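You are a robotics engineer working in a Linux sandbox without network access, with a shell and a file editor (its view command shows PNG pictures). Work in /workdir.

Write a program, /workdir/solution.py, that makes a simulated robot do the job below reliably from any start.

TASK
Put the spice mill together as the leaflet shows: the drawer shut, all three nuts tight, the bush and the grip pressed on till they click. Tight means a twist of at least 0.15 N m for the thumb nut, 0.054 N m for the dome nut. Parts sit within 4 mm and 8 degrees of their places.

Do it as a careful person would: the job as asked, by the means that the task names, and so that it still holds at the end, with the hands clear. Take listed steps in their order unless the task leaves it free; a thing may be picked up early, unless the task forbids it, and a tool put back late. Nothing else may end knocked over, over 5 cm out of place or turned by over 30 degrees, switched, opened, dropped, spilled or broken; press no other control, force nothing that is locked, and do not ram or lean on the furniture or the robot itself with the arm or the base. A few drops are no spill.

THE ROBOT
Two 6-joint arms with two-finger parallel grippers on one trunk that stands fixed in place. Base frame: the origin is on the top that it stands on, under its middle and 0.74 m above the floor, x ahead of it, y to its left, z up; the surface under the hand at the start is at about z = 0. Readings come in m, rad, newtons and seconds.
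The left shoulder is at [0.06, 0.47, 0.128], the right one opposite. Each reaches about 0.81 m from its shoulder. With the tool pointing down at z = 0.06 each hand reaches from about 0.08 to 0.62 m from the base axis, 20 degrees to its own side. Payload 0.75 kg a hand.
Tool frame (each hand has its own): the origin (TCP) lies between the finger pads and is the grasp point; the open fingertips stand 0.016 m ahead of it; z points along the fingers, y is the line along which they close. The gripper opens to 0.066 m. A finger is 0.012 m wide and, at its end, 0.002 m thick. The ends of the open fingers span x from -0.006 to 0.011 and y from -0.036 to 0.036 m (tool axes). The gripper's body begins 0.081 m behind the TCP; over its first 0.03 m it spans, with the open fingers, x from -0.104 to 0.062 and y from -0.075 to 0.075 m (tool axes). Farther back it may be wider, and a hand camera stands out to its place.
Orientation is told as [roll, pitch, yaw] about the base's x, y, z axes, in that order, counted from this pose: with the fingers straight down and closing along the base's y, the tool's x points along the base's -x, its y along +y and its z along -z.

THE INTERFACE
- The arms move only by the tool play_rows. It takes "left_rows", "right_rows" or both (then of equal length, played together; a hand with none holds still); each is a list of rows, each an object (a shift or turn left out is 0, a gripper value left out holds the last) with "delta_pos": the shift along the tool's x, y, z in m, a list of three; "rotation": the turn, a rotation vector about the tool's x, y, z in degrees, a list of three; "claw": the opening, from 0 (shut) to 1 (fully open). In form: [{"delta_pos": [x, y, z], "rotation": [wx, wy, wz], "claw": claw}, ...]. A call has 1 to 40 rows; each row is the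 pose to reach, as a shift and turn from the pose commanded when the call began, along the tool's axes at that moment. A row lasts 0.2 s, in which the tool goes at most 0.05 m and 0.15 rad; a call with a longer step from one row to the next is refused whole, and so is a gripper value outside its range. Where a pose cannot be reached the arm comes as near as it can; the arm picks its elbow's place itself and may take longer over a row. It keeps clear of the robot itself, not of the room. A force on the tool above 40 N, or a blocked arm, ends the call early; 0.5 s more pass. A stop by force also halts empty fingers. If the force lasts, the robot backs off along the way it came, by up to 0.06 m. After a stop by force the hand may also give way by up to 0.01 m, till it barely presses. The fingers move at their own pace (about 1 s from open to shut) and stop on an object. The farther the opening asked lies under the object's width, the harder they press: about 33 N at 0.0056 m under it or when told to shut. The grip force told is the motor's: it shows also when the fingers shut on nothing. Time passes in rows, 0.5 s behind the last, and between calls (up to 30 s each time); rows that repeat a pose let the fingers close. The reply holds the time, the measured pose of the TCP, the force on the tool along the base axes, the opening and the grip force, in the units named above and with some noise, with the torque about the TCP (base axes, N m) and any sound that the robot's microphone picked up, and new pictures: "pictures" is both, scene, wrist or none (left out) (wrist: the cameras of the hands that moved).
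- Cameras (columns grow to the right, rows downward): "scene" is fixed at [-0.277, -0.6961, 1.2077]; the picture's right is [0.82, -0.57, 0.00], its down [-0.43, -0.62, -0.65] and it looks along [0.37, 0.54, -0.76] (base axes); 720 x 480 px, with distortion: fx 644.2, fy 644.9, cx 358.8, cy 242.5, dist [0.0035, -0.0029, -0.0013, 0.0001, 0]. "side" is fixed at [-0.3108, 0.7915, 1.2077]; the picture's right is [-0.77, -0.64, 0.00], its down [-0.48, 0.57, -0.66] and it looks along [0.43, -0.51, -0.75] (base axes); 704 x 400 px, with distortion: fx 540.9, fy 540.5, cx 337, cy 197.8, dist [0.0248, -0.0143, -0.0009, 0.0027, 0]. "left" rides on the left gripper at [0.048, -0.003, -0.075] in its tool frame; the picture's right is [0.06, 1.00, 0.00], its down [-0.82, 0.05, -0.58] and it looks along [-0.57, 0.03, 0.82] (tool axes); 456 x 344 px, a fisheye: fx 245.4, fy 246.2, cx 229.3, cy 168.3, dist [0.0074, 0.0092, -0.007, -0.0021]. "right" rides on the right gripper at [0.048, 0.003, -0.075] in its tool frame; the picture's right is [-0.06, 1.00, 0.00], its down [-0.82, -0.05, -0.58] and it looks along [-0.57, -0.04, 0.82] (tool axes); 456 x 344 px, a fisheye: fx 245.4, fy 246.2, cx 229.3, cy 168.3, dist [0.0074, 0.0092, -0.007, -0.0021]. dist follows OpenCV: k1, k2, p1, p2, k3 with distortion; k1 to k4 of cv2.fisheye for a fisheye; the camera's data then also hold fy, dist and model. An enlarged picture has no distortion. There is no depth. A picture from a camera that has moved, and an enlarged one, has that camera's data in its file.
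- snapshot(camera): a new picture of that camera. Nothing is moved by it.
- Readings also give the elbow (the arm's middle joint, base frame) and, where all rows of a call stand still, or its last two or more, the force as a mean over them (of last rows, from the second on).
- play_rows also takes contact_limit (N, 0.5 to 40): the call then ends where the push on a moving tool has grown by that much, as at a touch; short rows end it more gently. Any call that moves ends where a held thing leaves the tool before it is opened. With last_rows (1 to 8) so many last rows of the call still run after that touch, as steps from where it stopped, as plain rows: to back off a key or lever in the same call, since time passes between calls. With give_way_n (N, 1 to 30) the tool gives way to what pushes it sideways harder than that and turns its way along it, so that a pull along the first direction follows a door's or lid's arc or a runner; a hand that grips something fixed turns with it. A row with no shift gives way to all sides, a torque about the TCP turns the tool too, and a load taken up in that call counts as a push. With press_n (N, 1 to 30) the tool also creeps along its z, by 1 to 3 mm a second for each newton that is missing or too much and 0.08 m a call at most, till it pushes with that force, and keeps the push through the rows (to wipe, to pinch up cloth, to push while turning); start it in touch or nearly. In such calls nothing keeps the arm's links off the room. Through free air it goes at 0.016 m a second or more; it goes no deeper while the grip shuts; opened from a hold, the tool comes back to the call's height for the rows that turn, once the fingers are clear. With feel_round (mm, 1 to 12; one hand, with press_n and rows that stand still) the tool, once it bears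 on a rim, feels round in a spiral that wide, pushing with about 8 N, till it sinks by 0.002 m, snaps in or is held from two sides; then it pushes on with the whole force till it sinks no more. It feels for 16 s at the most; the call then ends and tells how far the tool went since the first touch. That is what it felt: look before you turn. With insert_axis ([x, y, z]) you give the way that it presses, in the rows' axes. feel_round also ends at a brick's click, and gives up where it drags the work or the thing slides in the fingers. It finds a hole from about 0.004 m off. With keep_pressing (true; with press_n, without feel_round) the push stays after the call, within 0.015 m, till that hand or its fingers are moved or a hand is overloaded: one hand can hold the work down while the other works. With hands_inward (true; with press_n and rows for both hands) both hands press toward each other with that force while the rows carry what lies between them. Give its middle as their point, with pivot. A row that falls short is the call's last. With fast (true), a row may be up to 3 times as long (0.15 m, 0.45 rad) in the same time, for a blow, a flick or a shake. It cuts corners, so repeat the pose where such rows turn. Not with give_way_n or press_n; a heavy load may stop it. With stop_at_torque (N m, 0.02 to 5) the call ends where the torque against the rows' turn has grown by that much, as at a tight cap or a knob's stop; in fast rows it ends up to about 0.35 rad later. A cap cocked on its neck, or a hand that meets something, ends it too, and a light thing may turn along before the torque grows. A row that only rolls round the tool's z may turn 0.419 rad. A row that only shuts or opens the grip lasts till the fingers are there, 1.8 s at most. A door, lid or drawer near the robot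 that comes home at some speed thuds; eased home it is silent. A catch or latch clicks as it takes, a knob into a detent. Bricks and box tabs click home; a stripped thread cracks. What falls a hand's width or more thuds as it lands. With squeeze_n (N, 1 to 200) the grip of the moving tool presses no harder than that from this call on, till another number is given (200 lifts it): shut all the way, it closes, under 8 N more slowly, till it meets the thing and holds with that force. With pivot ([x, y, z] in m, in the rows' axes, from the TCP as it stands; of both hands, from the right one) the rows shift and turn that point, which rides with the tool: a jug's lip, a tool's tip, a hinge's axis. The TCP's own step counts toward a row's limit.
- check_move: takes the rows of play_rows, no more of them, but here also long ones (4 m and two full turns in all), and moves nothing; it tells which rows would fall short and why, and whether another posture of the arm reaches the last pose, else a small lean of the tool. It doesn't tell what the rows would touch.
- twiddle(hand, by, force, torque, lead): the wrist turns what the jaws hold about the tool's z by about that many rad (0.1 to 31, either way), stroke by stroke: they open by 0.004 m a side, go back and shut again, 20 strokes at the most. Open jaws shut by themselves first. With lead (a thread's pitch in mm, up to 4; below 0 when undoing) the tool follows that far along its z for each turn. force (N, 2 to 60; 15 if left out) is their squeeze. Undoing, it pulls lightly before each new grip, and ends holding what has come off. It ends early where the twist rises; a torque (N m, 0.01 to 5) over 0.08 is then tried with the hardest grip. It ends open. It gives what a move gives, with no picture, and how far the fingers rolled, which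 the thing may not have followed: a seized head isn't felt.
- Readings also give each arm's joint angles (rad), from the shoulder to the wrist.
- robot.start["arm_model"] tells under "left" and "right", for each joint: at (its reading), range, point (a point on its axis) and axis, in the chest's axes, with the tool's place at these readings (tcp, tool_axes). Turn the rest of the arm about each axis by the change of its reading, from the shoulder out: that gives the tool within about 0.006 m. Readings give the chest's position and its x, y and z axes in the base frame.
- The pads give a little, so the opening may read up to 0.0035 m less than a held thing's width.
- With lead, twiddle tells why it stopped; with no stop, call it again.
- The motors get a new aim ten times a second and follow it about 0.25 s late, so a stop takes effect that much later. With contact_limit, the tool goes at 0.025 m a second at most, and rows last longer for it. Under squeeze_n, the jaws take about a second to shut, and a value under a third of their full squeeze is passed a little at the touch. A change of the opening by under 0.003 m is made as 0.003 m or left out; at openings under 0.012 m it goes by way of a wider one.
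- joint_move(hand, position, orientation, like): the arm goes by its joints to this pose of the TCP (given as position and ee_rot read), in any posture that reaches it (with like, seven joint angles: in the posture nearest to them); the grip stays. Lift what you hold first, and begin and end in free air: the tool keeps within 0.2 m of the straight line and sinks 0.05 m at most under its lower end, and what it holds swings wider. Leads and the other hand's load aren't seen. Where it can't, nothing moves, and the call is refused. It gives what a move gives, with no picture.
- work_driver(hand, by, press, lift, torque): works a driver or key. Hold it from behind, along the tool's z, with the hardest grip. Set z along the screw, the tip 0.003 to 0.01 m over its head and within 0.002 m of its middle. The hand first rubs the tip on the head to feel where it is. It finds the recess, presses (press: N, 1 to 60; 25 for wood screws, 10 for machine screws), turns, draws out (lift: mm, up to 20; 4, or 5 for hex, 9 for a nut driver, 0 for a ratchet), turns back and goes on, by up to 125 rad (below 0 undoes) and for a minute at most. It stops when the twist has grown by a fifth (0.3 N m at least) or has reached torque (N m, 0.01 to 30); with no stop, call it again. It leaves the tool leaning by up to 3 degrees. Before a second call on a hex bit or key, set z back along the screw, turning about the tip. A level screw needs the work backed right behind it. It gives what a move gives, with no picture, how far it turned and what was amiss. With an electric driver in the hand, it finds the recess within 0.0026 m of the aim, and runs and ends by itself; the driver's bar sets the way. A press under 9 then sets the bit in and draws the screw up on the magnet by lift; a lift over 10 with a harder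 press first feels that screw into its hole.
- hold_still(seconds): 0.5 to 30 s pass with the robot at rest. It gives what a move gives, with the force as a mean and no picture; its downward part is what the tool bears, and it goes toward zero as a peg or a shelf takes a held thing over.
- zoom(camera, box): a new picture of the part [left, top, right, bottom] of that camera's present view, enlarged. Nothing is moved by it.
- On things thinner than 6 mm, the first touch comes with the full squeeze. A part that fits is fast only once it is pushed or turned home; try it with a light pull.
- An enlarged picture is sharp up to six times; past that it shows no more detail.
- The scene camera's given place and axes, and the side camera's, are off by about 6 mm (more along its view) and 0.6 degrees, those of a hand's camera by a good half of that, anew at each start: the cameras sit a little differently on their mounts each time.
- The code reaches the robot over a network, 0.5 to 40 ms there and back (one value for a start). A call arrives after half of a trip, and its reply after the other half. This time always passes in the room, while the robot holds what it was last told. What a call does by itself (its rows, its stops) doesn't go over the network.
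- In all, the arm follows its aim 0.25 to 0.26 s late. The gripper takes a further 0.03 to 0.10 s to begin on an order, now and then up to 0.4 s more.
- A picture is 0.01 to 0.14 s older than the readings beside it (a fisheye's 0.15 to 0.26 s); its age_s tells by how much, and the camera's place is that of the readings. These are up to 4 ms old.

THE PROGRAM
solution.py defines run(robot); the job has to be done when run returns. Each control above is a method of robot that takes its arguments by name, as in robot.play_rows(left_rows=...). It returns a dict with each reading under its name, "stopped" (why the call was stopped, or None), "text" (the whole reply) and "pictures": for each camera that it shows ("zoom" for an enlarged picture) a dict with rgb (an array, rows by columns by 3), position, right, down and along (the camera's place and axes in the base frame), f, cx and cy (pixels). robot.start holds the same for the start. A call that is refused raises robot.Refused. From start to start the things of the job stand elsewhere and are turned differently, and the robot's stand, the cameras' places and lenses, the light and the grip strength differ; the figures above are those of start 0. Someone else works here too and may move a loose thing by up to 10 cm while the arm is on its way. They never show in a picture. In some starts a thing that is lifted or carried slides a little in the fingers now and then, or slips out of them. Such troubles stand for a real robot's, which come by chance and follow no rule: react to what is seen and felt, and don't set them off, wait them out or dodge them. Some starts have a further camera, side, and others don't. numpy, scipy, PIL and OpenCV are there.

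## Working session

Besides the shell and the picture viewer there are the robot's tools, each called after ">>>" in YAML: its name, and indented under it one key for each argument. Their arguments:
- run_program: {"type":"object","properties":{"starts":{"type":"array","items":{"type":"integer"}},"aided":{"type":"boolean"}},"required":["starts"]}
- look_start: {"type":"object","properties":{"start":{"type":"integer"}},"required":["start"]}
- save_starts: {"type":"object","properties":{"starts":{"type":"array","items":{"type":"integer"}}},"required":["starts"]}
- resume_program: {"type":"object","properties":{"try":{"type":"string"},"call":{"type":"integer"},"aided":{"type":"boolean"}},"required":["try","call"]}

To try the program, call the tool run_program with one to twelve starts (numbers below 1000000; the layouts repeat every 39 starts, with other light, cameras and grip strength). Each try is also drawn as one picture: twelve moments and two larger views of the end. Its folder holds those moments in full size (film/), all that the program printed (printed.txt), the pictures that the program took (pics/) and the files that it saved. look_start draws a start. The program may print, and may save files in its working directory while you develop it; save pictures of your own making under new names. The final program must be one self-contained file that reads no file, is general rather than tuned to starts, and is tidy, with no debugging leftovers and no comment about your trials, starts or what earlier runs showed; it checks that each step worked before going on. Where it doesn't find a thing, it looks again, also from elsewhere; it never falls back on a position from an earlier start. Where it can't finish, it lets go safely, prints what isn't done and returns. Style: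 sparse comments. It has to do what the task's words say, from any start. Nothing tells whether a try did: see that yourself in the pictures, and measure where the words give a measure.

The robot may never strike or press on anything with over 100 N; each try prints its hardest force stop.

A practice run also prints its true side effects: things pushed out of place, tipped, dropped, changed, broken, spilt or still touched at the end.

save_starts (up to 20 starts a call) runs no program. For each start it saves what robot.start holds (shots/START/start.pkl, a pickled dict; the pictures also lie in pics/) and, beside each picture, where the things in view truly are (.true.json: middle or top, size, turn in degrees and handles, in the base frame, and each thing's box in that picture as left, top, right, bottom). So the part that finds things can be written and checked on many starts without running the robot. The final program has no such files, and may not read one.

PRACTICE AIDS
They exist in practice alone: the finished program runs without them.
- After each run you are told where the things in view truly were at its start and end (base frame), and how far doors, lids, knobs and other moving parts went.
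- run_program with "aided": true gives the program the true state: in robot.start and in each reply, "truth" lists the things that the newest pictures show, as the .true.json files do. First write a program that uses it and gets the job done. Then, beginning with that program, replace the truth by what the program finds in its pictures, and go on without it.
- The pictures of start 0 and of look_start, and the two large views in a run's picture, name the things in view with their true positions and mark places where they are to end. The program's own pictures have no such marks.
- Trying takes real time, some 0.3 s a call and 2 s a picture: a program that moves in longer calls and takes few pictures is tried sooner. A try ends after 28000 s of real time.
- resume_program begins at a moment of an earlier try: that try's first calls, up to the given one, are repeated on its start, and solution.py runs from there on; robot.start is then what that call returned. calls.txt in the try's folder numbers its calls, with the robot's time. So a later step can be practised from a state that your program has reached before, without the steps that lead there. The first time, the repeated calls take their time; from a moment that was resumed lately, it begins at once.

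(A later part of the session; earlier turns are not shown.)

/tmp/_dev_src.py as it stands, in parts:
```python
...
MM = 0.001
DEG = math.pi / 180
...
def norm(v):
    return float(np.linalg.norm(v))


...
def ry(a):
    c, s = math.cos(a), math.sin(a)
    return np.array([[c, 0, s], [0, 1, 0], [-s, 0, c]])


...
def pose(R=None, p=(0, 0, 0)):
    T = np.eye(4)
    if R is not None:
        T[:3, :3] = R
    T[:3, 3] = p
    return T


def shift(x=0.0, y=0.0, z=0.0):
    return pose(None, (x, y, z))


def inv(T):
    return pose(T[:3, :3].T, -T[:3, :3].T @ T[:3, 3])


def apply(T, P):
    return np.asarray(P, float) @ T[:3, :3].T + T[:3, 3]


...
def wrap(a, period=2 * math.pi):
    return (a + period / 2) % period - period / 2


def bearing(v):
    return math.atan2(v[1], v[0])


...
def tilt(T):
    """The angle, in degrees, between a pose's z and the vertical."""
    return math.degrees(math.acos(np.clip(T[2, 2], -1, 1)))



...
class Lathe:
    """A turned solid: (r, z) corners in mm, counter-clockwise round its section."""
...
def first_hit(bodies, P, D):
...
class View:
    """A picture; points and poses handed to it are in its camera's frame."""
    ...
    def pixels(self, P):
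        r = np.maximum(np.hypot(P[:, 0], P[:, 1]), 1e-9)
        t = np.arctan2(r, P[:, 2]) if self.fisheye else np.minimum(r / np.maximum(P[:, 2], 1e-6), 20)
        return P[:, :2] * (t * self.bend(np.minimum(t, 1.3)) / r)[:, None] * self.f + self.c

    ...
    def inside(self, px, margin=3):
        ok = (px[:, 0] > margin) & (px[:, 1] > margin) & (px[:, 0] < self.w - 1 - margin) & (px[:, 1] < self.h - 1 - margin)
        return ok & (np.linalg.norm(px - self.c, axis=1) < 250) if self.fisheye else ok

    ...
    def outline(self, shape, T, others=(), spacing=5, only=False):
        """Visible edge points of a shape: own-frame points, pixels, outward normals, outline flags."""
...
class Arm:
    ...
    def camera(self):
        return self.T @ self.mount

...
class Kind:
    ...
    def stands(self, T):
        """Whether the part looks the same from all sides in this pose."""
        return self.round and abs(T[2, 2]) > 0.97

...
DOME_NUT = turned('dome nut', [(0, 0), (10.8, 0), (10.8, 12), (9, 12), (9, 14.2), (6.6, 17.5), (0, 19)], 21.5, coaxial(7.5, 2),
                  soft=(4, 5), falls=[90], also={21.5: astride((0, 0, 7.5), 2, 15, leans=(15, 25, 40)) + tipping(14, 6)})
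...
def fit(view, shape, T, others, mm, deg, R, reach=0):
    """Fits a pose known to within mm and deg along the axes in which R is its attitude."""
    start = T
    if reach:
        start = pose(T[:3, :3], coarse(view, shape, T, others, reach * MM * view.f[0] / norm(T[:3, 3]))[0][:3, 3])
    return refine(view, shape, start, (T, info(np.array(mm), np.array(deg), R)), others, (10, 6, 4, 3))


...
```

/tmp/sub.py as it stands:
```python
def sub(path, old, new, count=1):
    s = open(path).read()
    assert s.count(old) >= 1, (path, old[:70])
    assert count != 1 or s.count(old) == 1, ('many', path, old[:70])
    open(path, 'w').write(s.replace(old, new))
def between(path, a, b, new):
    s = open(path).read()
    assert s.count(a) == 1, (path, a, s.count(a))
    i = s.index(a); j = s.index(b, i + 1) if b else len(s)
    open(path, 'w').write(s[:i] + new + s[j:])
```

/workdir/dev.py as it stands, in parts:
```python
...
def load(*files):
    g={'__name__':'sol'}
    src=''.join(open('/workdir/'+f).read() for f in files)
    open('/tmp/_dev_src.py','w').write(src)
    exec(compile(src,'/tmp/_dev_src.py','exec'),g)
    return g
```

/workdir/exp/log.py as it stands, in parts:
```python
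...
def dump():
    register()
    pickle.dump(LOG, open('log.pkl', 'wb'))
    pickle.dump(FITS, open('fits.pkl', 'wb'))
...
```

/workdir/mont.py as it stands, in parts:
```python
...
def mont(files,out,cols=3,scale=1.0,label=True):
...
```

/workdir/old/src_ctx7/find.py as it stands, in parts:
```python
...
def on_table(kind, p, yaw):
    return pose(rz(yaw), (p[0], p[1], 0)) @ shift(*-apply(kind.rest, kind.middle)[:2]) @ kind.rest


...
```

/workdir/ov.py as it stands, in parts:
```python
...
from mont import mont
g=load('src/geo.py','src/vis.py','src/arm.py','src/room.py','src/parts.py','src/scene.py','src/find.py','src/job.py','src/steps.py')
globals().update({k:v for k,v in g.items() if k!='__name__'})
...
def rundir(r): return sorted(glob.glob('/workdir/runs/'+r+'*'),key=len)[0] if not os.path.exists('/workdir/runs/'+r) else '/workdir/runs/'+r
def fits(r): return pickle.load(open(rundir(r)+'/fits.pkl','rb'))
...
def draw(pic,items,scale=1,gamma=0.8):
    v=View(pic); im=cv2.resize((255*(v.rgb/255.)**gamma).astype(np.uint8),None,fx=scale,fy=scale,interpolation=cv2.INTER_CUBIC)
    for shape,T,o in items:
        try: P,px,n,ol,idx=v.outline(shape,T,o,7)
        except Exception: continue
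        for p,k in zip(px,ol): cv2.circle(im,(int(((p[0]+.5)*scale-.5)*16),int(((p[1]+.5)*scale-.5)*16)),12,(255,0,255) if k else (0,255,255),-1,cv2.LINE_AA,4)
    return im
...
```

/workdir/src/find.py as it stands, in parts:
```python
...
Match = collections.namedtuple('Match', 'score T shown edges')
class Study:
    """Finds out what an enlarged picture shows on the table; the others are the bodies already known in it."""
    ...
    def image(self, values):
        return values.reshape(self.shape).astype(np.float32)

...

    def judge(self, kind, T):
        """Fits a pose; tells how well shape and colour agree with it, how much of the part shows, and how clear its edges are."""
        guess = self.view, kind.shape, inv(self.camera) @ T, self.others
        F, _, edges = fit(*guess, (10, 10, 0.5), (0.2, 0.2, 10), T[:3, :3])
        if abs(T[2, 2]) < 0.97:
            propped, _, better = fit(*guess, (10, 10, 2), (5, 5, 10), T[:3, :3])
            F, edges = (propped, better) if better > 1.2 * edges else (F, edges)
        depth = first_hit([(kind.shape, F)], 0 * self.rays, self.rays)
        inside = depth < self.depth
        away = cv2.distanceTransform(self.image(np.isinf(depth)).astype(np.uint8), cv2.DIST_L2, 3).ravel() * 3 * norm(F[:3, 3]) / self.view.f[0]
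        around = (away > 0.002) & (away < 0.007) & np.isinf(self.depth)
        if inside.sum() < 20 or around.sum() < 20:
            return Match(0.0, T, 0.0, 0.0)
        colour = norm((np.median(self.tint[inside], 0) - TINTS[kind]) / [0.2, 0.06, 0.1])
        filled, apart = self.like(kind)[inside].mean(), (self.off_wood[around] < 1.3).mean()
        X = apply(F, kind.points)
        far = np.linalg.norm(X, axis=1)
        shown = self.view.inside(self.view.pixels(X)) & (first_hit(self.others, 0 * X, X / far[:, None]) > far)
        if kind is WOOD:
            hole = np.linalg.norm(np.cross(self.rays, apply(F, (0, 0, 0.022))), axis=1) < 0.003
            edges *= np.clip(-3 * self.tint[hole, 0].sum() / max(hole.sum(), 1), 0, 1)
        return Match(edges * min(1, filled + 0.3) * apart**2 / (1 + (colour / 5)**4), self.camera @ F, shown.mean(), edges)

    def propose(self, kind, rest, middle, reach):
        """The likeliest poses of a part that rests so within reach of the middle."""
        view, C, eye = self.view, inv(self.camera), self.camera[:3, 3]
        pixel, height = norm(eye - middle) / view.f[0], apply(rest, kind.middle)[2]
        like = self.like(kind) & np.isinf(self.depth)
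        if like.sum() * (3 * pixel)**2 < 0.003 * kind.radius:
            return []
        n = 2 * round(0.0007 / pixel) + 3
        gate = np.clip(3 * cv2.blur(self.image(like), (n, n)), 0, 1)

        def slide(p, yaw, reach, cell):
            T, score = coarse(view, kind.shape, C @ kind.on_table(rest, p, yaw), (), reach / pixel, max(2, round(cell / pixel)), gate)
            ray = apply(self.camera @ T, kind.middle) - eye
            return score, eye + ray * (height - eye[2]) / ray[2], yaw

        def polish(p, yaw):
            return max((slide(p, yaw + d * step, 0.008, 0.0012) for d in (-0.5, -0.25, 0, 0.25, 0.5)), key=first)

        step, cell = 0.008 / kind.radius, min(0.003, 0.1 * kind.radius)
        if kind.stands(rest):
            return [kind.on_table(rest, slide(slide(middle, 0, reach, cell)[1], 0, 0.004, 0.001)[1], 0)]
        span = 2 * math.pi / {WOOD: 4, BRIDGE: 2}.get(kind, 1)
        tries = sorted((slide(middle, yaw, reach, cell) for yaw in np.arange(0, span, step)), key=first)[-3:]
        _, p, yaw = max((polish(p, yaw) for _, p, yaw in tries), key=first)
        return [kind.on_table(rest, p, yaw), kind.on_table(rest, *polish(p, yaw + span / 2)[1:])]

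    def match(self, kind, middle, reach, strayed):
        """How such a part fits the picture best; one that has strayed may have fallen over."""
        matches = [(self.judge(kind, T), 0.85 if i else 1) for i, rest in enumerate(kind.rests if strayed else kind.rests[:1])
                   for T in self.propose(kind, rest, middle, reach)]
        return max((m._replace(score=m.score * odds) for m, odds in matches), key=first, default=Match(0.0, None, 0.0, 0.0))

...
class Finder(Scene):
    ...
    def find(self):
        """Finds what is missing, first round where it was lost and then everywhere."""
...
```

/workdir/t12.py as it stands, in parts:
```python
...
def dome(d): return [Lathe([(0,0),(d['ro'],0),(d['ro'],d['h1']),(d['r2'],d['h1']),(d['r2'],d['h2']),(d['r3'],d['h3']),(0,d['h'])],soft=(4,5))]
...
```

```bash
cd /workdir && export OMP_NUM_THREADS=1 && cat > t73.py <<'EOF'
from ov import *
F=fits('038_start56')
def get(n):
    return [f for k,f in F.items() if k[0]==n and len(f[1])==1 and hasattr(f[1][0],'pr') and abs(f[1][0].pr[:,0].max()-0.0134)<1e-5][-1]
flip=shift(z=0.014)@pose(ry(math.pi))
ims=[]
for n in (543,559,540,531,506):
    f=get(n); v=View(f[0]); T=f[2]
    if T[2,2]>0: T=T@flip
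    U=T@shift(z=0.0048)@flip
    print(n,'up %.3f'%fit(v,f[1],T,f[3],(10,10,2),(2,2,2),T[:3,:3])[2], end=' | ')
    res=[]
    for r,hole,h in itertools.product((8.4,8.7,9.0),(3.4,4.3),(3.6,4.2,4.8,5.4)):
        sh=[Lathe([(hole,0),(r,0),(r,h),(13.4,h),(13.4,14),(3.4,14),(3.4,1)])]
        a=fit(v,sh,U,f[3],(10,10,2),(2,2,2),T[:3,:3]); res.append((round(a[2],3),r,hole,h,sh,a[0]))
    res.sort(key=first); print([x[:4] for x in res[-4:]])
    sh,T=res[-1][4:]
    P=v.outline(sh,T,())[1]; c=(P.min(0)+P.max(0))/2; sc=150/(18*v.f[0]/T[2,3]/1000)
    ims.append(cv2.getRectSubPix(draw(f[0],[(sh,T,f[3])],sc),(300,300),tuple((c+.5)*sc)))
mont(ims,'v/a.png',5,1,False)
EOF
python3 t73.py
```

```text
543 up 0.391 | [(np.float64(0.414), 8.7, 3.4, 5.4), (np.float64(0.423), 8.7, 3.4, 4.8), (np.float64(0.435), 8.7, 4.3, 5.4), (np.float64(0.444), 8.7, 4.3, 4.8)]
559 up 0.496 | [(np.float64(0.395), 9.0, 3.4, 4.8), (np.float64(0.428), 9.0, 3.4, 4.2), (np.float64(0.44), 8.7, 3.4, 4.8), (np.float64(0.442), 8.7, 4.3, 4.8)]
540 up 0.211 | [(np.float64(0.246), 9.0, 4.3, 4.8), (np.float64(0.25), 8.7, 4.3, 5.4), (np.float64(0.26), 9.0, 4.3, 5.4), (np.float64(0.269), 9.0, 3.4, 5.4)]
531 up 0.227 | [(np.float64(0.254), 9.0, 4.3, 5.4), (np.float64(0.258), 8.7, 4.3, 5.4), (np.float64(0.259), 8.4, 3.4, 5.4), (np.float64(0.274), 8.4, 4.3, 5.4)]
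506 up 0.401 | [(np.float64(0.233), 8.4, 4.3, 4.8), (np.float64(0.242), 9.0, 3.4, 4.8), (np.float64(0.246), 8.7, 3.4, 4.8), (np.float64(0.248), 8.4, 3.4, 4.8)]
```

View /workdir/v/a.png

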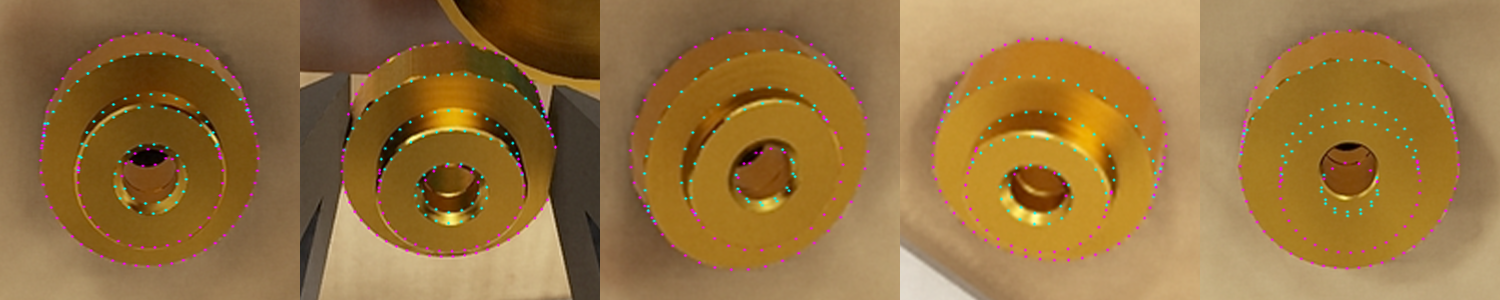

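```bash
cd /workdir && grep -h "slipped out" runs/03[3-8]_start*/trace.txt | sed 's/.*the \(.*\) slipped.*/\1/' | sort | uniq -c; echo; grep "TRUE" runs/03[0-8]_start*/trace.txt | python3 -c "
import sys
for l in sys.stdin:
    t=l.split(']')[1].split()
    if float(t[1])>30 and 'spindle' not in l and 'grip' not in l: print(l[:130].strip())"; cat exp/drop.py | head -50
```

```text
      2 bridge
      2 collar
      3 crank
      6 dome nut
      2 drawer
      1 hopper
      2 spacer
      2 spindle
      5 thumb nut

runs/034_start46/trace.txt:260   TRUE nylon bush [ 180. -356.    9.] tilt 180
runs/034_start46/trace.txt:263   TRUE nylon bush [ 180. -356.    9.] tilt 180
runs/034_start46/trace.txt:285   TRUE nylon bush [  89. -349.   12.] -135.00 90 [-0.004, 0.027]
runs/034_start46/trace.txt:288   TRUE nylon bush [  89. -349.   12.] tilt 90
runs/034_start46/trace.txt:355   TRUE spacer [-142.  135.    6.] tilt 180
runs/034_start46/trace.txt:358   TRUE spacer [-142.  135.    6.] tilt 180
runs/034_start46/trace.txt:370   TRUE spacer [ 10.  15. 226.] tilt 180
runs/034_start46/trace.txt:384   TRUE spacer [-246.    7.    6.] -14.00 180 [0.0, 0.011]
runs/034_start46/trace.txt:581   TRUE notched collar [-251.  286.   96.] tilt 45
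runs/034_start46/trace.txt:584   TRUE notched collar [-251.  286.   96.] tilt 45
runs/034_start46/trace.txt:596   TRUE notched collar [ 13. -16. 224.] tilt 179
runs/034_start46/trace.txt:608   TRUE notched collar [-245.  256.   19.] 90.00 90 [-0.006, 0.044]
runs/034_start58/trace.txt:241   TRUE nylon bush [-103. -309.    9.] tilt 180
runs/034_start58/trace.txt:244   TRUE nylon bush [-103. -309.    9.] tilt 180
runs/034_start58/trace.txt:267   TRUE nylon bush [-193.  -72.   12.] -45.00 90 [0.0, 0.024]
runs/034_start58/trace.txt:271   TRUE nylon bush [-193.  -72.   12.] tilt 90
runs/034_start58/trace.txt:452   TRUE dome nut [ 184. -296.   10.] tilt 90
runs/034_start58/trace.txt:455   TRUE dome nut [ 184. -296.   10.] tilt 90
runs/038_start116/trace.txt:1084   TRUE dome nut [-154. -222.   10.] -90.00 90 [-0.004, 0.025]


DROPS = [(THUMB_NUT, Seat(upright(140.4, 62), 12)), (BUSH, Seat(upright(135), 59)), (SPACER, Seat(upright(151), 43)), (DOME_NUT, Seat(upright(183), 10)),
         (GRIP, Seat(upright(177, -80.5), 17)), (HOPPER, Seat(upright(94.5), 99)), (COLLAR, Seat(upright(162), 32)), (RING, Seat(upright(88), 105))]
def truths(job, kind):
    for t in ROBOT[0].truth or []:
        if TRUE_NAMES.get(t['name'], [0])[0] is kind: say('  TRUE', t['name'], apply(inv(job.W), t['centre']) * 1000, 'tilt', t['tilt'])
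@hook(Finder, 'identify')
def _(old, self, arm, P, least):
    p = old(self, arm, P, least)
    if p and p.kind in self.strayed: say('  FOUND', p.kind.name, p.middle * 1000, 'tilt', tilt(p.T)); truths(self, p.kind)
    return p
@hook(Finder, 'sight')
def _(old, self, arm, p):
    ok = old(self, arm, p)
    if p.kind in self.strayed: say('  SEEN', ok, p.middle * 1000, 'tilt', tilt(p.T)); truths(self, p.kind)
    return ok
def run(robot):
    ROBOT[0] = robot = Proxy(robot)
    try:
        job = Job(robot); job.attempt(job.settle_in); job.attempt(job.survey)
        for n, (kind, seat) in enumerate(DROPS):
            checkpoint(job, 'd%d' % n, kind.name)
            try:
                part = job.loose(kind)[0]
                ways = job.ways(part, part.T, job.endings(part, None))
                if not ways or not job.take(ways[0].arm, part, ways[0].grasp, ways[0].start): continue
                arm = ways[0].arm
                P = job.cells[HANDY & job.clean]
                room = np.min([b.distance(P) for b in job.obstacles([part])], 0) - 0.3 * np.abs(np.linalg.norm(P[:, :2] - apply(arm.base, SHOULDER[arm.side])[:2], axis=1) - 0.44)
                p = P[room.argmax()]
                job.travel(arm, next(q for lean in (60, 55, 50, 45, 40, 30, 20) for q in [arm.solve(pose(attitude(arm.heading(p), lean * DEG), p + 0.1 * EZ))] if q is not None))
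                arm.claw(OPEN); arm.held = None; job.lose(part, p); arm.wait(2); job.rise(arm, 0.1)
                say('DROPPED', kind.name, p * 1000)
                job.attempt(lambda: job.bring(kind, seat))
                say('HELD', kind.name); truths(job, kind)
                job.free_hands()
            except Exception:
                say('FAILED', traceback.format_exc()[-300:]); job.lost_near = None; job.free_hands()
    except Exception:
        say('FAILED', traceback.format_exc()[-700:])
    dump()
```

```bash
cd /workdir && awk '/== 4 /{f=1} f&&$1<=420' runs/038_start62/trace.txt | grep -v -E "hold\?" | cut -c1-160 | head -50; tail -8 runs/038_start62/trace.txt | cut -c1-200
```

```text
228 == 4 spindle t 312.70
228   plan spindle 8.0s right final 3.11 [-176.87  320.97] [0. 0.] lean [48, 50]
231   sight spindle 0.33 0.33 [-1.55  0.58 -1.8 ] 96.83
236   settle True 3 [-1.32  0.02 -1.56] -> [-0.99  0.69 -0.01  0.6   0.05  0.01]
253   settle True 16 [-1.24 -1.94 -7.53] -> [-0.84 -0.08 -1.92 -1.33 -0.1   1.39]
258   hold 0.24 open 9.00 [ 10.59  -0.22   2.34   0.11 -11.13   0.  ]
260   frame 0.42 [-0.47  0.54 -0.1 ] [-0.01 -0.02  0.02]
261   enter [-0.47  0.54 72.9 ]
270   settle True 7 [1.57 0.87 1.07] -> [-0.01  0.    1.63  0.31 -0.16  0.31]
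271   feed 1 left 5.57 [ 0.37 -0.32 -2.43 -0.24  0.26 -0.29] F [-0.3  2.1  4.7]
273   feed 1 left 5.28 [ 0.72 -0.6  -2.72 -0.37  0.77 -0.04] F [-0.5  2.2 11.2]
276   hold 0.23 open 9.00 [-0.13 -0.03  0.27  0.1  -0.24  0.  ]
284   settle True 6 [ 0.94 -0.73  0.41] -> [-0.44 -0.08  0.25 -0.61 -0.43  0.19]
287   feed 3 left 5.90 [-0.57 -0.92 -2.1  -0.69 -0.74 -0.09] F [-1.5  2.4  5.2]
289   feed 1 left 5.81 [-0.13 -2.58 -2.19 -1.91 -0.12  0.07] F [-0.4  3.9 14. ]
292   hold 0.25 open 9.00 [ 0.08 -0.04 -0.1  -0.06 -0.41  0.  ]
299   settle True 5 [1.34 0.62 0.3 ] -> [-0.52  0.03  0.12  0.39 -0.26  0.43]
301   feed 2 left 5.64 [-0.13 -1.   -2.36  0.07  0.06 -0.35] F [-1.4 -0.5  4.4]
303   feed 1 left 5.30 [ 0.02 -1.51 -2.7  -0.62  0.68  0.07] F [-2.3  0.5 13.1]
306   hold 0.27 open 9.00 [ 0.02  0.06 -0.02  0.12  0.4  -0.  ]
312   settle True 4 [1.41 0.09 1.43] -> [ 0.07  0.43 -0.01  0.16 -0.72  0.15]
314   feed 2 left 5.50 [ 0.34 -1.71 -2.5   0.02 -0.26 -0.07] F [-1.1  1.3  6. ]
317   feed 2 left 5.38 [-0.29 -2.04 -2.62 -1.09  0.84  0.25] F [-1.5  4.  15.9]
320   hold 0.26 open 9.00 [ 0.13 -0.09 -0.22 -0.24 -0.12  0.  ]
324   settle True 2 [0.88 2.5  0.27] -> [ 0.2  -0.04 -0.68  0.29 -0.27  0.16]
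326   feed 2 left 4.85 [ 0.33 -0.76 -3.15  0.1   0.22 -0.02] F [-1.5 -0.4  7.2]
329   feed 2 left 2.50 [ 6.67 -1.49 -5.5  -0.65  0.82  1.45] F [-4.2  4.6 16.8]
334   hold 0.17 open 9.00 [ 0.08  0.03 -0.17  0.05 -0.12  0.  ]
338   settle True 2 [1.03 0.57 0.5 ] -> [-0.22 -0.01  0.95  0.36 -0.28  0.28]
340   feed 2 left -0.29 [ 0.33 -0.52 -8.29 -0.03 -0.1  -0.3 ] F [-0.6  1.9  1.1]
341   feed 1 left 11.45 [-0.76 -1.05  6.45 -0.74  0.16 -0.28] F [-2.8  0.2  7.7]
344   feed 2 left -2.97 [12.62  0.65 -7.96 -0.48 -0.19  1.79] F [-6.4  4.5  7.9]
349   TRUE grinding spindle [-24.  28. 105.] 40.00 61 [0.059, 0.152] 
349        mine [-10.12   8.44 116.43]
352   tip 0.05 [ -0.51   0.56 192.9 ] 0 [40.0]
357   tip 0.13 [ -0.51   0.56 192.9 ] 0 [40.0]
362   tip 0.04 [ -0.51   0.56 192.9 ] 0 [40.0]
367   tip 0.04 [ -0.51   0.56 192.9 ] 0 [40.0]
369   fallen? 4 0.54 1.36 60.00
369 TROUBLE the spindle has fallen over
375   plan spindle 7.8s right final 1.59 [ 15.03 -17.91] [0. 0.] lean [10, 50]
378   sight spindle 0.00 0.00 [-0.89 -1.86  0.  ] 60.00
384   blob [-272.72   93.96]
386   blob [ 59.71 201.4 ]
388   blob [-210.86  122.98]
390   blob [110.97 144.26]
392   blob [ -51.38 -147.96]
394   blob [ -57.14 -261.57]
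396   blob [129.29 259.67]
398   blob [-148.87   70.89] thumb nut [-167.72   58.77    6.99]
    return step()
  File "solution.py", line 1984, in spindle
    arm, goal = self.bring(SPINDLE, Seat(upright(56), 40))
                ~~~~~~~~~~^^^^^^^^^^^^^^^^^^^^^^^^^^^^^^^^
  File "solution.py", line 1918, in bring
    raise Unfinished('the %s was not found' % kind.name)
sol.Unfinished: the spindle was not found
```

```bash
cd /workdir && awk '/== 15 /{f=1} f' runs/038_start70/trace.txt | grep -v -E "hold\?|look" | cut -c1-130 | head -24; echo ...; awk '/== 15 /{f=1} f' runs/038_start70/trace.txt | grep -c look;  tail -3 runs/038_start70/trace.txt | cut -c1-200; sed -n 75,210p src/scene.py | cut -c1-190
```

```text
763 == 15 dome_nut t 1009.80
763   plan dome nut 1.0s right final 0.00 [ 121.33 -116.3 ] [0. 0.] lean [0, 0]
766   sight dome nut 0.31 0.36 [-0.34 -1.61  0.03] 0.01
768   settle True 0 [ 0.28  0.39 -0.64] -> [ 0.28  0.39 -0.64  0.17 -0.35  0.06]
775   settle True 6 [-0.89  1.1  -2.67] -> [ 0.52 -0.65 -0.27  0.25 -0.44  0.18]
778 STOP play_rows stopped in row 5 (right hand): the held thing left the tool; the commanded pose is now the measured one
778     heard: thud
779 TROUBLE the dome nut slipped out of the fingers
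790   blob [114.57  -2.85]
792   blob [-256.87   77.66]
794   blob [126.42 147.56]
799   blob [100.27  -9.2 ]
801   blob [ 88.17 146.92]
803   blob [ 78.66 -75.55]
808   blob [-272.44   69.62]
810   blob [-274.56  136.12]
812   blob [ 55.24 186.56]
817   blob [104.1   -4.65]
819   blob [108.89 144.99]
824   blob [115.55  -2.05]
826   blob [-259.03   78.61]
828   blob [124.74 146.42]
833   blob [101.56  -7.15]
835   blob [ 78.04 -74.22]
...
80
    raise Unfinished('the %s was not found' % kind.name)
sol.Unfinished: the dome nut was not found

        near = [p for p in self.parts if p is not skip and norm((apply(self.place(p), p.kind.middle) - point)[:2]) < 0.2]
        return [arm.hand(), (FRAME + PLINTH, C)] + [(p.kind.shape, C @ self.place(p)) for p in near]

    def place(self, part):
        return next((arm.T @ inv(arm.grasp) for arm in self.arms if arm.held is part), part.T)

    def heard(self, sound):
        return sum(arm.sounds[sound] for arm in self.arms)

    def travel(self, arm, q, **options):
        if q is None:
            raise Trouble('a pose is out of reach')
        hand = hand_balls(max(arm.opening, options.get('claw', 0)))
        if arm.held:
            hand = np.vstack([hand, as_balls(apply(inv(arm.grasp), arm.held.kind.points))])
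        blocks = self.blocks(arm) + [TABLE]
        for _ in range(3):
            for margin, speed in ((0.02, 1.0), (0.012, 0.5), (0.005, 0.3)):
                path = route(arm, q, blocks, hand, margin)
                if path:
                    break
            else:
                raise Trouble('no free way for the %s arm' % arm.side)
            if arm.go(path, speed=speed, rest=2, **options):
                return
        raise Trouble('the %s arm was stopped: %s' % (arm.side, arm.stopped))

    def free(self, arm, q):
        return leeway(arm, q, hand_balls(OPEN), self.obstacles() + [TABLE], 0.04) > 0.03

    def park(self, arm):
        q = post(arm, 0, 0.2, 0.27)
        if np.abs(arm.q - q).max() > 0.1:
            self.travel(arm, q)

    def outlooks(self, arm, target, views):
        """Takes the camera to those views of the target, as swing, slant and distance, that it can reach."""
        for swing, slant, distance, *roll in views:
            q = arm.solve(arm.gaze(target, arm.heading(target) + swing * DEG, slant * DEG, distance, sum(roll) * DEG))
            if q is not None and self.free(arm, q):
                self.travel(arm, q, claw=OPEN)
                yield

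    def dark_patch(self, arm):
        """Where on the table the arm's picture shows the most dark wood."""
        x, y = np.meshgrid(np.arange(0.1, 0.6, 0.01), np.arange(-0.45, 0.45, 0.01))
        P = np.c_[x.ravel(), y.ravel(), np.full(x.size, 0.06)]
        px = arm.wide.pixels(apply(inv(arm.camera), P))
        colour = arm.wide.sample(arm.wide.log, px)
        colour -= np.median(arm.wide.log[:100, 100:-100], (0, 1))
        dark = (colour[:, 1] < -0.35) & (colour[:, 0] - colour[:, 1] > 0.08) & arm.wide.inside(px)
        mass = cv2.GaussianBlur(dark.reshape(x.shape).astype(np.float32), (0, 0), 4)
        return mass.max(), P[mass.argmax()] * [1, 1, 0]

    def find_mill(self):
        for heading in (60, 35, 80):
            found = []
            for arm in self.arms:
                self.travel(arm, post(arm, heading, 0.22, 0.28, 18))
                arm.see_fingers(arm.snapshot())
                mass, spot = self.dark_patch(arm)
                found.append((mass / norm(spot - SHOULDER[arm.side]), spot, arm))
            for _, spot, arm in sorted(found, key=lambda f: -f[0]):
                q = arm.solve(arm.gaze(spot + HEART, arm.heading(spot), 45 * DEG, 0.33))
                if q is None:
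                    continue
                self.travel(arm, q)
                T, _, score = seek_frame(arm.zoom([spot + HEART], 0.15), inv(arm.camera) @ shift(*spot), [arm.hand()])
                if score > 0.22:
                    W = arm.camera @ T
                    return pose(rz(bearing(W[:3, 0])), W[:3, 3] * [1, 1, 0])
        raise Trouble('the mill was not found')

    def calibrate(self, arm):
        """Looks at the mill from several sides to learn the arm's true geometry."""
        shots = []
        for _ in self.outlooks(arm, HEART, ((0, 45, 0.32), (-25, 45, 0.3, 17), (25, 45, 0.3, -17), (0, 65, 0.33), (0, 28, 0.28),
                                            (-12, 35, 0.26, -30), (12, 58, 0.26, 30), (0, 55, 0.38), (-15, 60, 0.38))):
            if len(arm.mounts) < 4:
                arm.see_fingers(arm.snapshot())
            view = arm.zoom([HEART], 0.135)
            T, H, score = seek_frame(view, inv(arm.camera), [arm.hand()])
            if score > 0.22:
                shots.append((arm.read, view))
                arm.sights.append((arm.read, T, root(H, 0.25, 0.1)))
                arm.calibrate(self.origin)
            if len(shots) == 6:
                break
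        if len(shots) < 3:
            raise Trouble('the %s camera does not see the mill well enough' % arm.side)
        arm.sights = []
        for read, view in shots:
            T = inv(arm.at(read + arm.zero) @ arm.mount)
            T, H, _ = refine(view, FRAME, T, (T, info(20, 4)), [arm.hand()], (6, 4, 3, 2))
            arm.sights.append((read, T, root(H, 0.25, 0.1)))
        arm.calibrate(self.origin)

    def anchor(self, origin):
        self.origin = origin
        self.fixed = [b.placed(origin) for b in FIXTURES] + FRAME_BLOCKS + [BACK]

    def settle_in(self):
        self.origin, self.fixed = np.eye(4), list(FIXTURES)
        for arm in self.arms:
            arm.base, arm.zero, arm.sights = np.eye(4), np.zeros(6), []
            arm.hold()
        self.anchor(inv(self.find_mill()))
        for arm in self.arms:
            arm.base = self.origin
        for arm in self.arms:
            self.park(self.other(arm))
            self.calibrate(arm)
        left, right = (apply(arm.base, SHOULDER[arm.side]) for arm in self.arms)
        self.anchor(pose(rz(bearing(left - right) - math.pi / 2), (left + right) * [0.5, 0.5, 0]) @ shift(-SHOULDER['left'][0]))
        self.park(self.arms[1])

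    def sight_frame(self, arm, point):
        """The correction that the mill's frame, seen round this point, asks for."""
        view = arm.zoom([point], 0.09)
        hand, _, *parts = self.bodies(arm, point)
        T, _, score = fit(view, FRAME, inv(arm.camera), [hand, *parts], (0.7, 0.7, 0.3), (0.1, 0.1, 0.3), np.eye(3))
        return arm.camera @ T if score > 0.27 else np.eye(4)

    def sight_spindle(self, arm, spindle, play):
        """Finds how the spindle leans, its tip being within play (mm) of where it was; gives the picture and the fit's score."""
        view = arm.zoom(apply(spindle.T, [(0, 0, 0.1), (0, 0, LENGTH)]), (play + 10) * MM)
        C, others = inv(arm.camera), self.bodies(arm, HEART, spindle)
        grid = np.arange(-(play // 4), play // 4 + 1) * 4
        leans = [moved(spindle.T, np.r_[0, 0, 0, x, y, 0] * MM / LENGTH) for x in grid for y in grid if math.hypot(x, y) <= play]
        leans.sort(key=lambda T: -coarse(view, SPINDLE.shape, C @ T, others, 6)[1])
        prior = C @ spindle.T, info(np.array([0.5, 0.5, 0.3]), np.array([play / 3, play / 3, 1]))
        fits = [refine(view, SPINDLE.shape, C @ T, prior, others, (10, 6, 4, 3)) for T in (spindle.T, *leans[:3])]
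        T, _, score = max(fits, key=lambda f: f[2] / (1 + tilt(arm.camera @ f[0]) / 15))
        if score > 0.12:
            spindle.T = arm.camera @ T
        return view, score
```

```bash
cd /workdir && export OMP_NUM_THREADS=1 && grep -E "blob \[ ?(9|10|11)[0-9]\.[0-9]+ +-?[0-9]\.[0-9]+ *\]" runs/038_start70/trace.txt | awk '{print $1}' | tr '\n' ' '; python3 - <<'EOF'
from ov import *
F=fits('038_start70')
ims=[]
for n in (790,799,817,824,833):
    fs=[f for k,f in F.items() if k[0]==n]
    if not fs: print(n,'none'); continue
    print(n,[(round(float(f[4]),2), len(f[1])) for f in fs])
    ims.append(cv2.resize(draw(fs[0][0],[]),(300,300)))
mont(ims,'v/a.png',5,1,False)
EOF
```

```text
790 799 817 824 833 853 872 926 937 956 994 1048 1069 1107 1159 1189 1232 1284 1295 1322 790 [(0.1, 1), (0.06, 1), (0.11, 1), (0.06, 1), (0.14, 1), (0.12, 1)]
799 [(0.12, 1), (0.06, 1), (0.09, 1), (0.08, 1), (0.19, 1), (0.2, 1)]
817 [(0.05, 1), (0.08, 1), (0.05, 1), (0.16, 1), (0.11, 1)]
824 [(0.07, 1), (0.07, 1), (0.07, 1), (0.05, 1), (0.12, 1), (0.04, 1)]
833 [(0.08, 1), (0.06, 1), (0.07, 1), (0.06, 1), (0.16, 1), (0.19, 1)]
```

View /workdir/v/a.png

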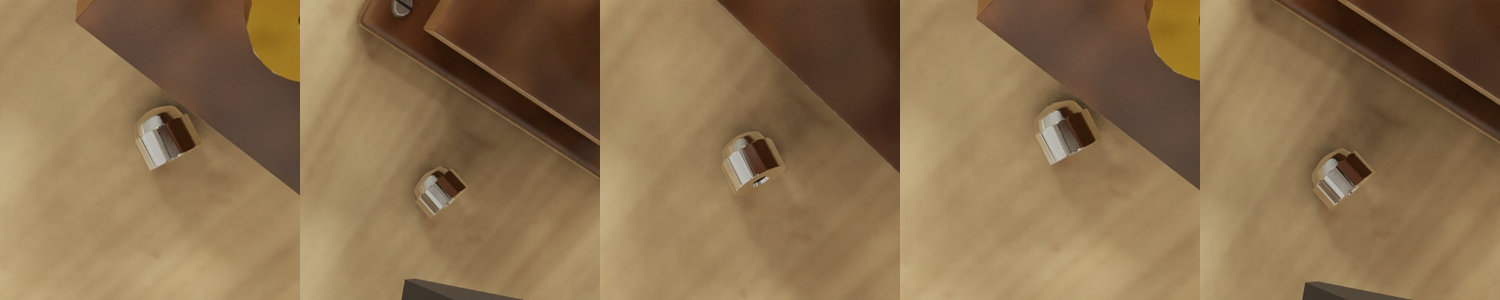

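```bash
cd /workdir && export OMP_NUM_THREADS=1 && cat > t74.py <<'EOF'
from ov import *
import inspect
src=open('src/find.py').read()
a=src.index('    def judge'); b=src.index('    def propose')
body='class S2(Study):\n'+src[a:b].replace("        return Match(edges * min","        print('    %s tilt %.0f edges %.2f filled %.2f apart %.2f colour %.1f notwood %.2f' % (kind.name, tilt(T), edges, filled, apart, colour, (self.off_wood[inside]>1.3).mean()), np.median(self.tint[inside],0))\n        return Match(edges * min")
exec(body,g); S2=g['S2']
ims=[]
for run,n,mid in [('038_start70',n,(102,-6)) for n in (790,799,817,833)]:
    F=fits(run); f=[f for k,f in F.items() if k[0]==n][0]
    st=S2(View(f[0]),inv(f[3][1][1]),f[3]); print(n)
    m=st.match(DOME_NUT,np.array([*mid,10])*MM,0.02,True); print('  ->',m.score,m.shown)
    T=inv(st.camera)@m.T; v=st.view
    P=v.outline(DOME_NUT.shape,T,())[1]; c=(P.min(0)+P.max(0))/2; sc=150/(20*v.f[0]/T[2,3]/1000)
    ims.append(cv2.getRectSubPix(draw(f[0],[(DOME_NUT.shape,T,f[3])],sc),(300,300),tuple((c+.5)*sc)))
mont(ims,'v/a.png',5,1,False)
EOF
python3 t74.py; grep -A14 "873 TROUBLE" runs/038_start116/trace.txt | cut -c1-140 | grep -E "blob|sight|plan"
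```

```text
790
    dome nut tilt 0 edges 0.11 filled 0.25 apart 0.97 colour 1.8 notwood 0.56 [-0.37  0.04  0.01]
    dome nut tilt 90 edges 0.13 filled 0.26 apart 0.97 colour 1.8 notwood 0.67 [-0.31  0.04  0.02]
    dome nut tilt 90 edges 0.16 filled 0.29 apart 0.98 colour 1.4 notwood 0.62 [-0.29  0.03 -0.01]
  -> 0.07455804180410767 0.8888888888888888
799
    dome nut tilt 0 edges 0.09 filled 0.32 apart 1.00 colour 1.3 notwood 0.51 [-0.27  0.02 -0.  ]
    dome nut tilt 90 edges 0.13 filled 0.30 apart 0.98 colour 1.4 notwood 0.53 [-0.27  0.02  0.  ]
    dome nut tilt 90 edges 0.17 filled 0.37 apart 0.98 colour 1.0 notwood 0.55 [-0.15  0.01 -0.01]
  -> 0.09202100041874929 1.0
817
    dome nut tilt 0 edges 0.12 filled 0.23 apart 1.00 colour 1.4 notwood 0.49 [-0.27  0.02 -0.  ]
    dome nut tilt 90 edges 0.15 filled 0.17 apart 1.00 colour 1.9 notwood 0.51 [-0.38  0.03  0.01]
    dome nut tilt 90 edges 0.10 filled 0.23 apart 0.98 colour 1.1 notwood 0.47 [-0.13  0.01 -0.  ]
  -> 0.060972416575218236 1.0
833
    dome nut tilt 0 edges 0.14 filled 0.39 apart 1.00 colour 1.0 notwood 0.49 [-0.2   0.   -0.01]
    dome nut tilt 90 edges 0.18 filled 0.38 apart 0.98 colour 0.8 notwood 0.52 [-0.09 -0.   -0.03]
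    dome nut tilt 90 edges 0.12 filled 0.28 apart 0.99 colour 1.2 notwood 0.51 [-0.24  0.01 -0.01]
  -> 0.0971092017492716 1.0
885   blob [-133.67 -162.76]
887   blob [-287.21  -56.45]
889   blob [ 63.4  171.43]
891   blob [-219.95  -64.19]
893   blob [103.18 144.86]
895   blob [-259.14 -126.86]
900   blob [-134.32 -161.3 ]
902   blob [-284.22  -61.51]
904   blob [-273.74 -129.73]
906   blob [-85.04 -34.49]
911   blob [-133.43 -163.9 ]
913   blob [-286.    -57.14]
```

View /workdir/v/a.png

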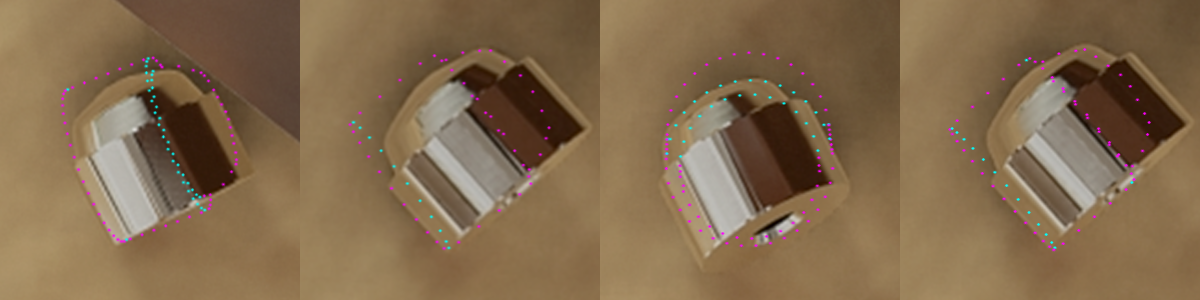

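```bash
cd /workdir && export OMP_NUM_THREADS=1 && cat exp/truth.py | cut -c1-200; cat > t75.py <<'EOF'
from ov import *
out=[]
for run in ('038_start70','038_start116','034_start58','034_start46'):
    F=fits(run); seen=set()
    ck=[p for p in glob.glob(rundir(run)+'/ck_*.pkl')][0]
    W=pickle.load(open(ck,'rb'))[1]; W=W.W if hasattr(W,'W') else W['W']
    for k,f in F.items():
        if k[0] in seen or len(f[3])<2 or len(f[3][1][0])<8: continue
        t=[t for t in f[0].get('truth') or [] if t['name']=='dome nut' and 80<t['tilt']<100 and t['centre'][2]<0.02]
        if not t: continue
        cam=inv(f[3][1][1]); c=apply(inv(W),t[0]['centre']); v=View(f[0]); px=v.pixels(apply(inv(cam),c[None]))
        if not v.inside(px,100)[0]: continue
        seen.add(k[0]); out.append((run,k[0],f[0],cam,f[3],c,t[0]['yaw']))
        print(run,k[0],c*1000,t[0]['yaw'],end=' | ')
pickle.dump(out,open('/tmp/dome.pkl','wb')); print(len(out))
ims=[]
for run,n,pic,cam,o,c,yaw in out:
    v=View(pic); X=apply(inv(cam),c[None]); sc=75/(20*v.f[0]/X[0,2]/1000)
    im=cv2.getRectSubPix(draw(pic,[],sc),(150,150),tuple((v.pixels(X)[0]+.5)*sc)); cv2.putText(im,str(n),(4,16),0,0.5,(255,0,0),1); ims.append(im)
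mont(ims,'v/a.png',10,1,False)
EOF
python3 t75.py | tail -1 | cut -c1-300
```

```text
def true_mill(things):
    m = next(m for key, m in MILLS if any(norm(np.array(t['centre']) - key) < 0.003 for t in things if t['name'] == 'mill drawer'))
    return shift(round((m[0] - 0.035) / 0.05) * 0.05 + 0.035, round(m[1] / 0.05) * 0.05)
def true_parts(things, W):
    out = []
    for t in things:
        if t['name'] in TRUE_NAMES:
            kind, dx = TRUE_NAMES[t['name']]
            yaw = t['yaw'] + {DRAWER: 90, SPINDLE: -90, GRIP: 180}.get(kind, 0)
            out.append(Part(kind, inv(W) @ pose(rz(yaw * DEG), [*t['centre'][:2], 0]) @ shift(dx) @ kind.rests[0]))
    return out
def true_survey(job):
    things = ROBOT[0].start['truth']
    job.W = true_mill(things)
    job.parts = true_parts(things, job.W)
    job.fixed.append(Block((0, 200), (-260, 260), (0, 320), T=shift(0.2) @ pose(ry(33 * DEG))))
    for t in things:
        if t['name'] == 'leaflet': job.fixed[-1] = Block((0, 200), (-215, 215), (0, 305), T=inv(job.W) @ pose(rz((t['yaw'] + 90) * DEG), [*t['centre'][:2], 0]) @ shift(-0.1) @ pose(ry(30 * DEG)))
    say('mill err', six(offset(job.W, inv(job.origin))), [(a.zero / DEG, a.misfits) for a in job.arms])Traceback (most recent call last):
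  File "/workdir/t75.py", line 6, in <module>
    W=pickle.load(open(ck,'rb'))[1]; W=W.W if hasattr(W,'W') else W['W']
                                                                  ~^^^^^
TypeError: byte indices must be integers or slices, not str
```

View /workdir/v/a.png

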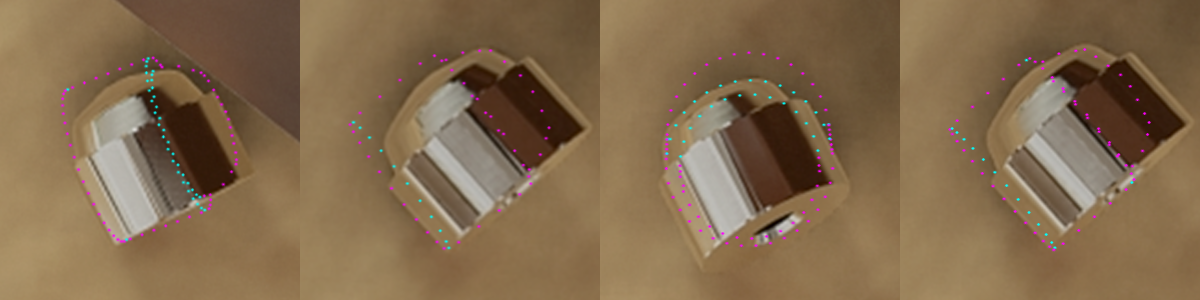

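```bash
cd /workdir && export OMP_NUM_THREADS=1 && python3 - <<'EOF'
s=open('t75.py').read()
s=s.replace("""    ck=[p for p in glob.glob(rundir(run)+'/ck_*.pkl')][0]
    W=pickle.load(open(ck,'rb'))[1]; W=W.W if hasattr(W,'W') else W['W']
""","""    W=shift(*{'70':(0.335,-0.1),'16':(0.335,0.1),'58':(0.285,-0.05),'46':(0.335,-0.1)}[run[-2:]])
""")
open('t75.py','w').write(s)
EOF
python3 t75.py | tail -1 | cut -c1-400
```

```text
038_start116 885 [-132. -162.   10.] -180.0 | 038_start116 900 [-132. -162.   10.] -180.0 | 038_start116 911 [-132. -162.   10.] -180.0 | 038_start116 926 [-132. -162.   10.] -180.0 | 038_start116 938 [-132. -162.   10.] -180.0 | 038_start116 966 [-132. -162.   10.] -180.0 | 038_start116 993 [-132. -162.   10.] -180.0 | 038_start116 1007 [-132. -162.   10.] -180.0 | 038_start116 1019 [-132. -162. 
```

View /workdir/v/a.png

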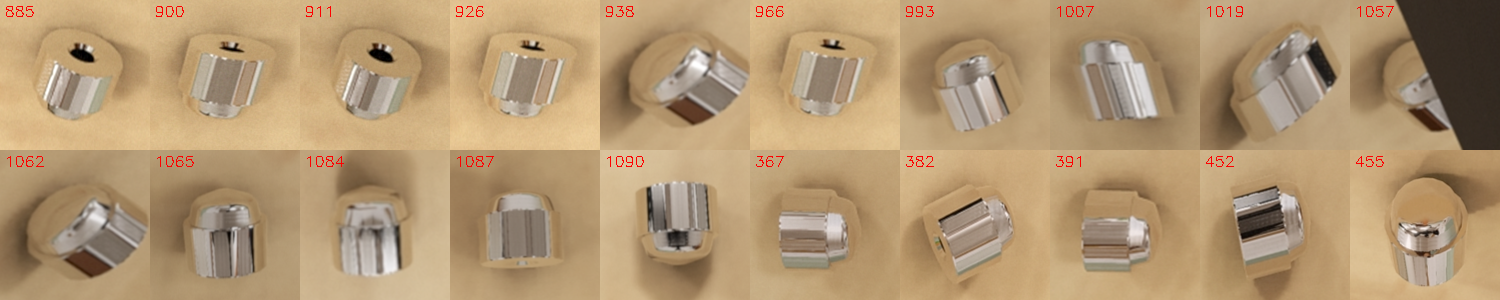

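```bash
cd /workdir && export OMP_NUM_THREADS=1 && cat > /tmp/e.py <<'EOF'
exec(open('/tmp/sub.py').read())
p='/workdir/src/find.py'
sub(p,'''    def match(self, kind, middle, reach, strayed):
        """How such a part fits the picture best; one that has strayed may have fallen over."""
''','''    def mirrored(self, kind, rest, middle, reach):
        """Fits a polished part, which differs from the table only where it mirrors what is above."""
        eye, height, rays = self.camera[:3, 3], apply(rest, kind.middle)[2], self.rays @ self.camera[:3, :3].T
        seen = self.image(np.clip(self.off_wood - 1, 0, 1) * np.isinf(self.depth))
        pixel = lambda p: (self.view.pixels(apply(inv(self.camera), [p]))[0] - 1) / 3
        r = round((kind.radius + 0.003) * self.view.f[0] / norm(middle - eye) / 3)
        under = eye + rays * ((height - eye[2]) / rays[:, 2])[:, None]
        near = self.image(np.linalg.norm(under - middle, axis=1) < reach)

        def slide(p, yaw):
            T = kind.on_table(rest, p, yaw)
            depth = first_hit([(kind.shape, T)], 0 * rays + eye, rays)
            P = (rays * np.minimum(depth, 1)[:, None]).reshape(*self.shape, 3)
            n = np.cross(*np.gradient(P, axis=(0, 1))).reshape(-1, 3)
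            rise = rays[:, 2] - 2 * (rays * n).sum(1) * n[:, 2] / (n * n).sum(1)
            patch = cv2.getRectSubPix(self.image((rise > 0) & (depth < 1)), (2 * r + 1, 2 * r + 1), tuple(pixel(apply(T, kind.middle))))
            scores = cv2.matchTemplate(np.pad(seen, r), patch, cv2.TM_CCOEFF_NORMED) * near
            return scores.max() * patch.any(), under[scores.argmax()], yaw

        best = 0, middle, 0
        for yaws in (range(0, 360, 20), range(-16, 17, 4)):
            best = max((slide(best[1], best[2] + a * DEG) for a in ([0] if kind.stands(rest) else yaws)), key=first)
        return best[0], kind.on_table(rest, *best[1:])

    def match(self, kind, middle, reach, strayed):
        """How such a part fits the picture best; one that has strayed may have fallen over."""
''')
EOF
python3 /tmp/e.py; cat > t76.py <<'EOF'
from ov import *
import time
D=pickle.load(open('/tmp/dome.pkl','rb'))
F=fits('038_start70')
for n in (790,799,817,824,833,853,872,926,937,956):
    f=[f for k,f in F.items() if k[0]==n][0]; D.append(('70',n,f[0],inv(f[3][1][1]),f[3],np.array([.102,-.006,.01]),41))
ims=[]
for run,n,pic,cam,o,c,yaw in D:
    v=View(pic); st=Study(v,cam,o); t=time.time()
    (s0,T0),(s1,T1)=(st.mirrored(DOME_NUT,r,c+[.004,-.003,0],0.03) for r in DOME_NUT.rests)
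    print(n,'stand %.2f lie %.2f'%(s0,s1),((apply(T1,DOME_NUT.middle)-c)*1000)[:2].round(1),'%.0f'%math.degrees(wrap(bearing(T1[:3,2])-yaw*DEG)),'%.1fs'%(time.time()-t),end=' | ' if len(ims)%2==0 else '\n')
    X=apply(inv(cam),c[None]); sc=75/(20*v.f[0]/X[0,2]/1000)
    ims.append(cv2.getRectSubPix(draw(pic,[(DOME_NUT.shape,inv(cam)@T1,o)],sc),(150,150),tuple((v.pixels(X)[0]+.5)*sc)))
mont(ims,'v/a.png',10,1,False)
EOF
python3 t76.py
```

```text
885 stand 0.76 lie 0.86 [ 0.9 -2.2] 88 0.4s | 900 stand 0.71 lie 0.80 [-0.5 -1.2] -160 0.4s
911 stand 0.76 lie 0.85 [ 0.7 -1.9] 92 0.4s | 926 stand 0.70 lie 0.77 [-1.6 -1.2] 88 0.3s
938 stand 0.74 lie 0.89 [-0.5  0.8] 88 0.3s | 966 stand 0.72 lie 0.80 [-0.5 -1.5] -172 0.4s
993 stand 0.75 lie 0.91 [1.1 1.1] 88 0.2s | 1007 stand 0.62 lie 0.81 [-0.9  3.4] -60 0.3s
1019 stand 0.62 lie 0.88 [-0.3  0.4] 92 0.3s | 1057 stand 0.55 lie 0.67 [5.5 5.4] -164 0.3s
1062 stand 0.73 lie 0.90 [0.4 1.1] 92 0.3s | 1065 stand 0.68 lie 0.91 [0.4 1.4] 92 0.3s
1084 stand 0.74 lie 0.91 [-1.3  1.1] 90 0.3s | 1087 stand 0.72 lie 0.90 [-0.7  1.3] 90 0.3s
1090 stand 0.71 lie 1.00 [27.9 11.3] -146 0.3s | 367 stand 0.71 lie 0.86 [ 1.9 -0. ] -88 0.3s
382 stand 0.71 lie 0.87 [0.4 0.1] -84 0.3s | 391 stand 0.70 lie 0.85 [1.2 0.9] -76 0.3s
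452 stand 0.65 lie 1.00 [18.2 18.9] 32 0.3s | 455 stand 0.74 lie 0.91 [ 0.4 -0.4] -92 0.3s
790 stand 0.76 lie 0.85 [-0.2  2.7] 115 0.3s | 799 stand 0.68 lie 0.76 [0.9 0.7] 123 0.3s
817 stand 0.63 lie 0.79 [-1.2  0.5] 115 0.3s | 824 stand 0.77 lie 0.86 [-0.7  2.6] 115 0.3s
833 stand 0.73 lie 0.78 [1.  0.6] 123 0.3s | 853 stand 0.62 lie 0.78 [-0.9  0.3] 115 0.3s
872 stand 0.60 lie 0.96 [-19.4  12.5] -153 0.3s | 926 stand 0.67 lie 0.84 [ 22.  -14.5] -9 0.3s
937 stand 0.99 lie 1.00 [23.4 19.1] 35 0.3s | 956 stand 0.69 lie 0.77 [0.1 2. ] 103 0.3s
```

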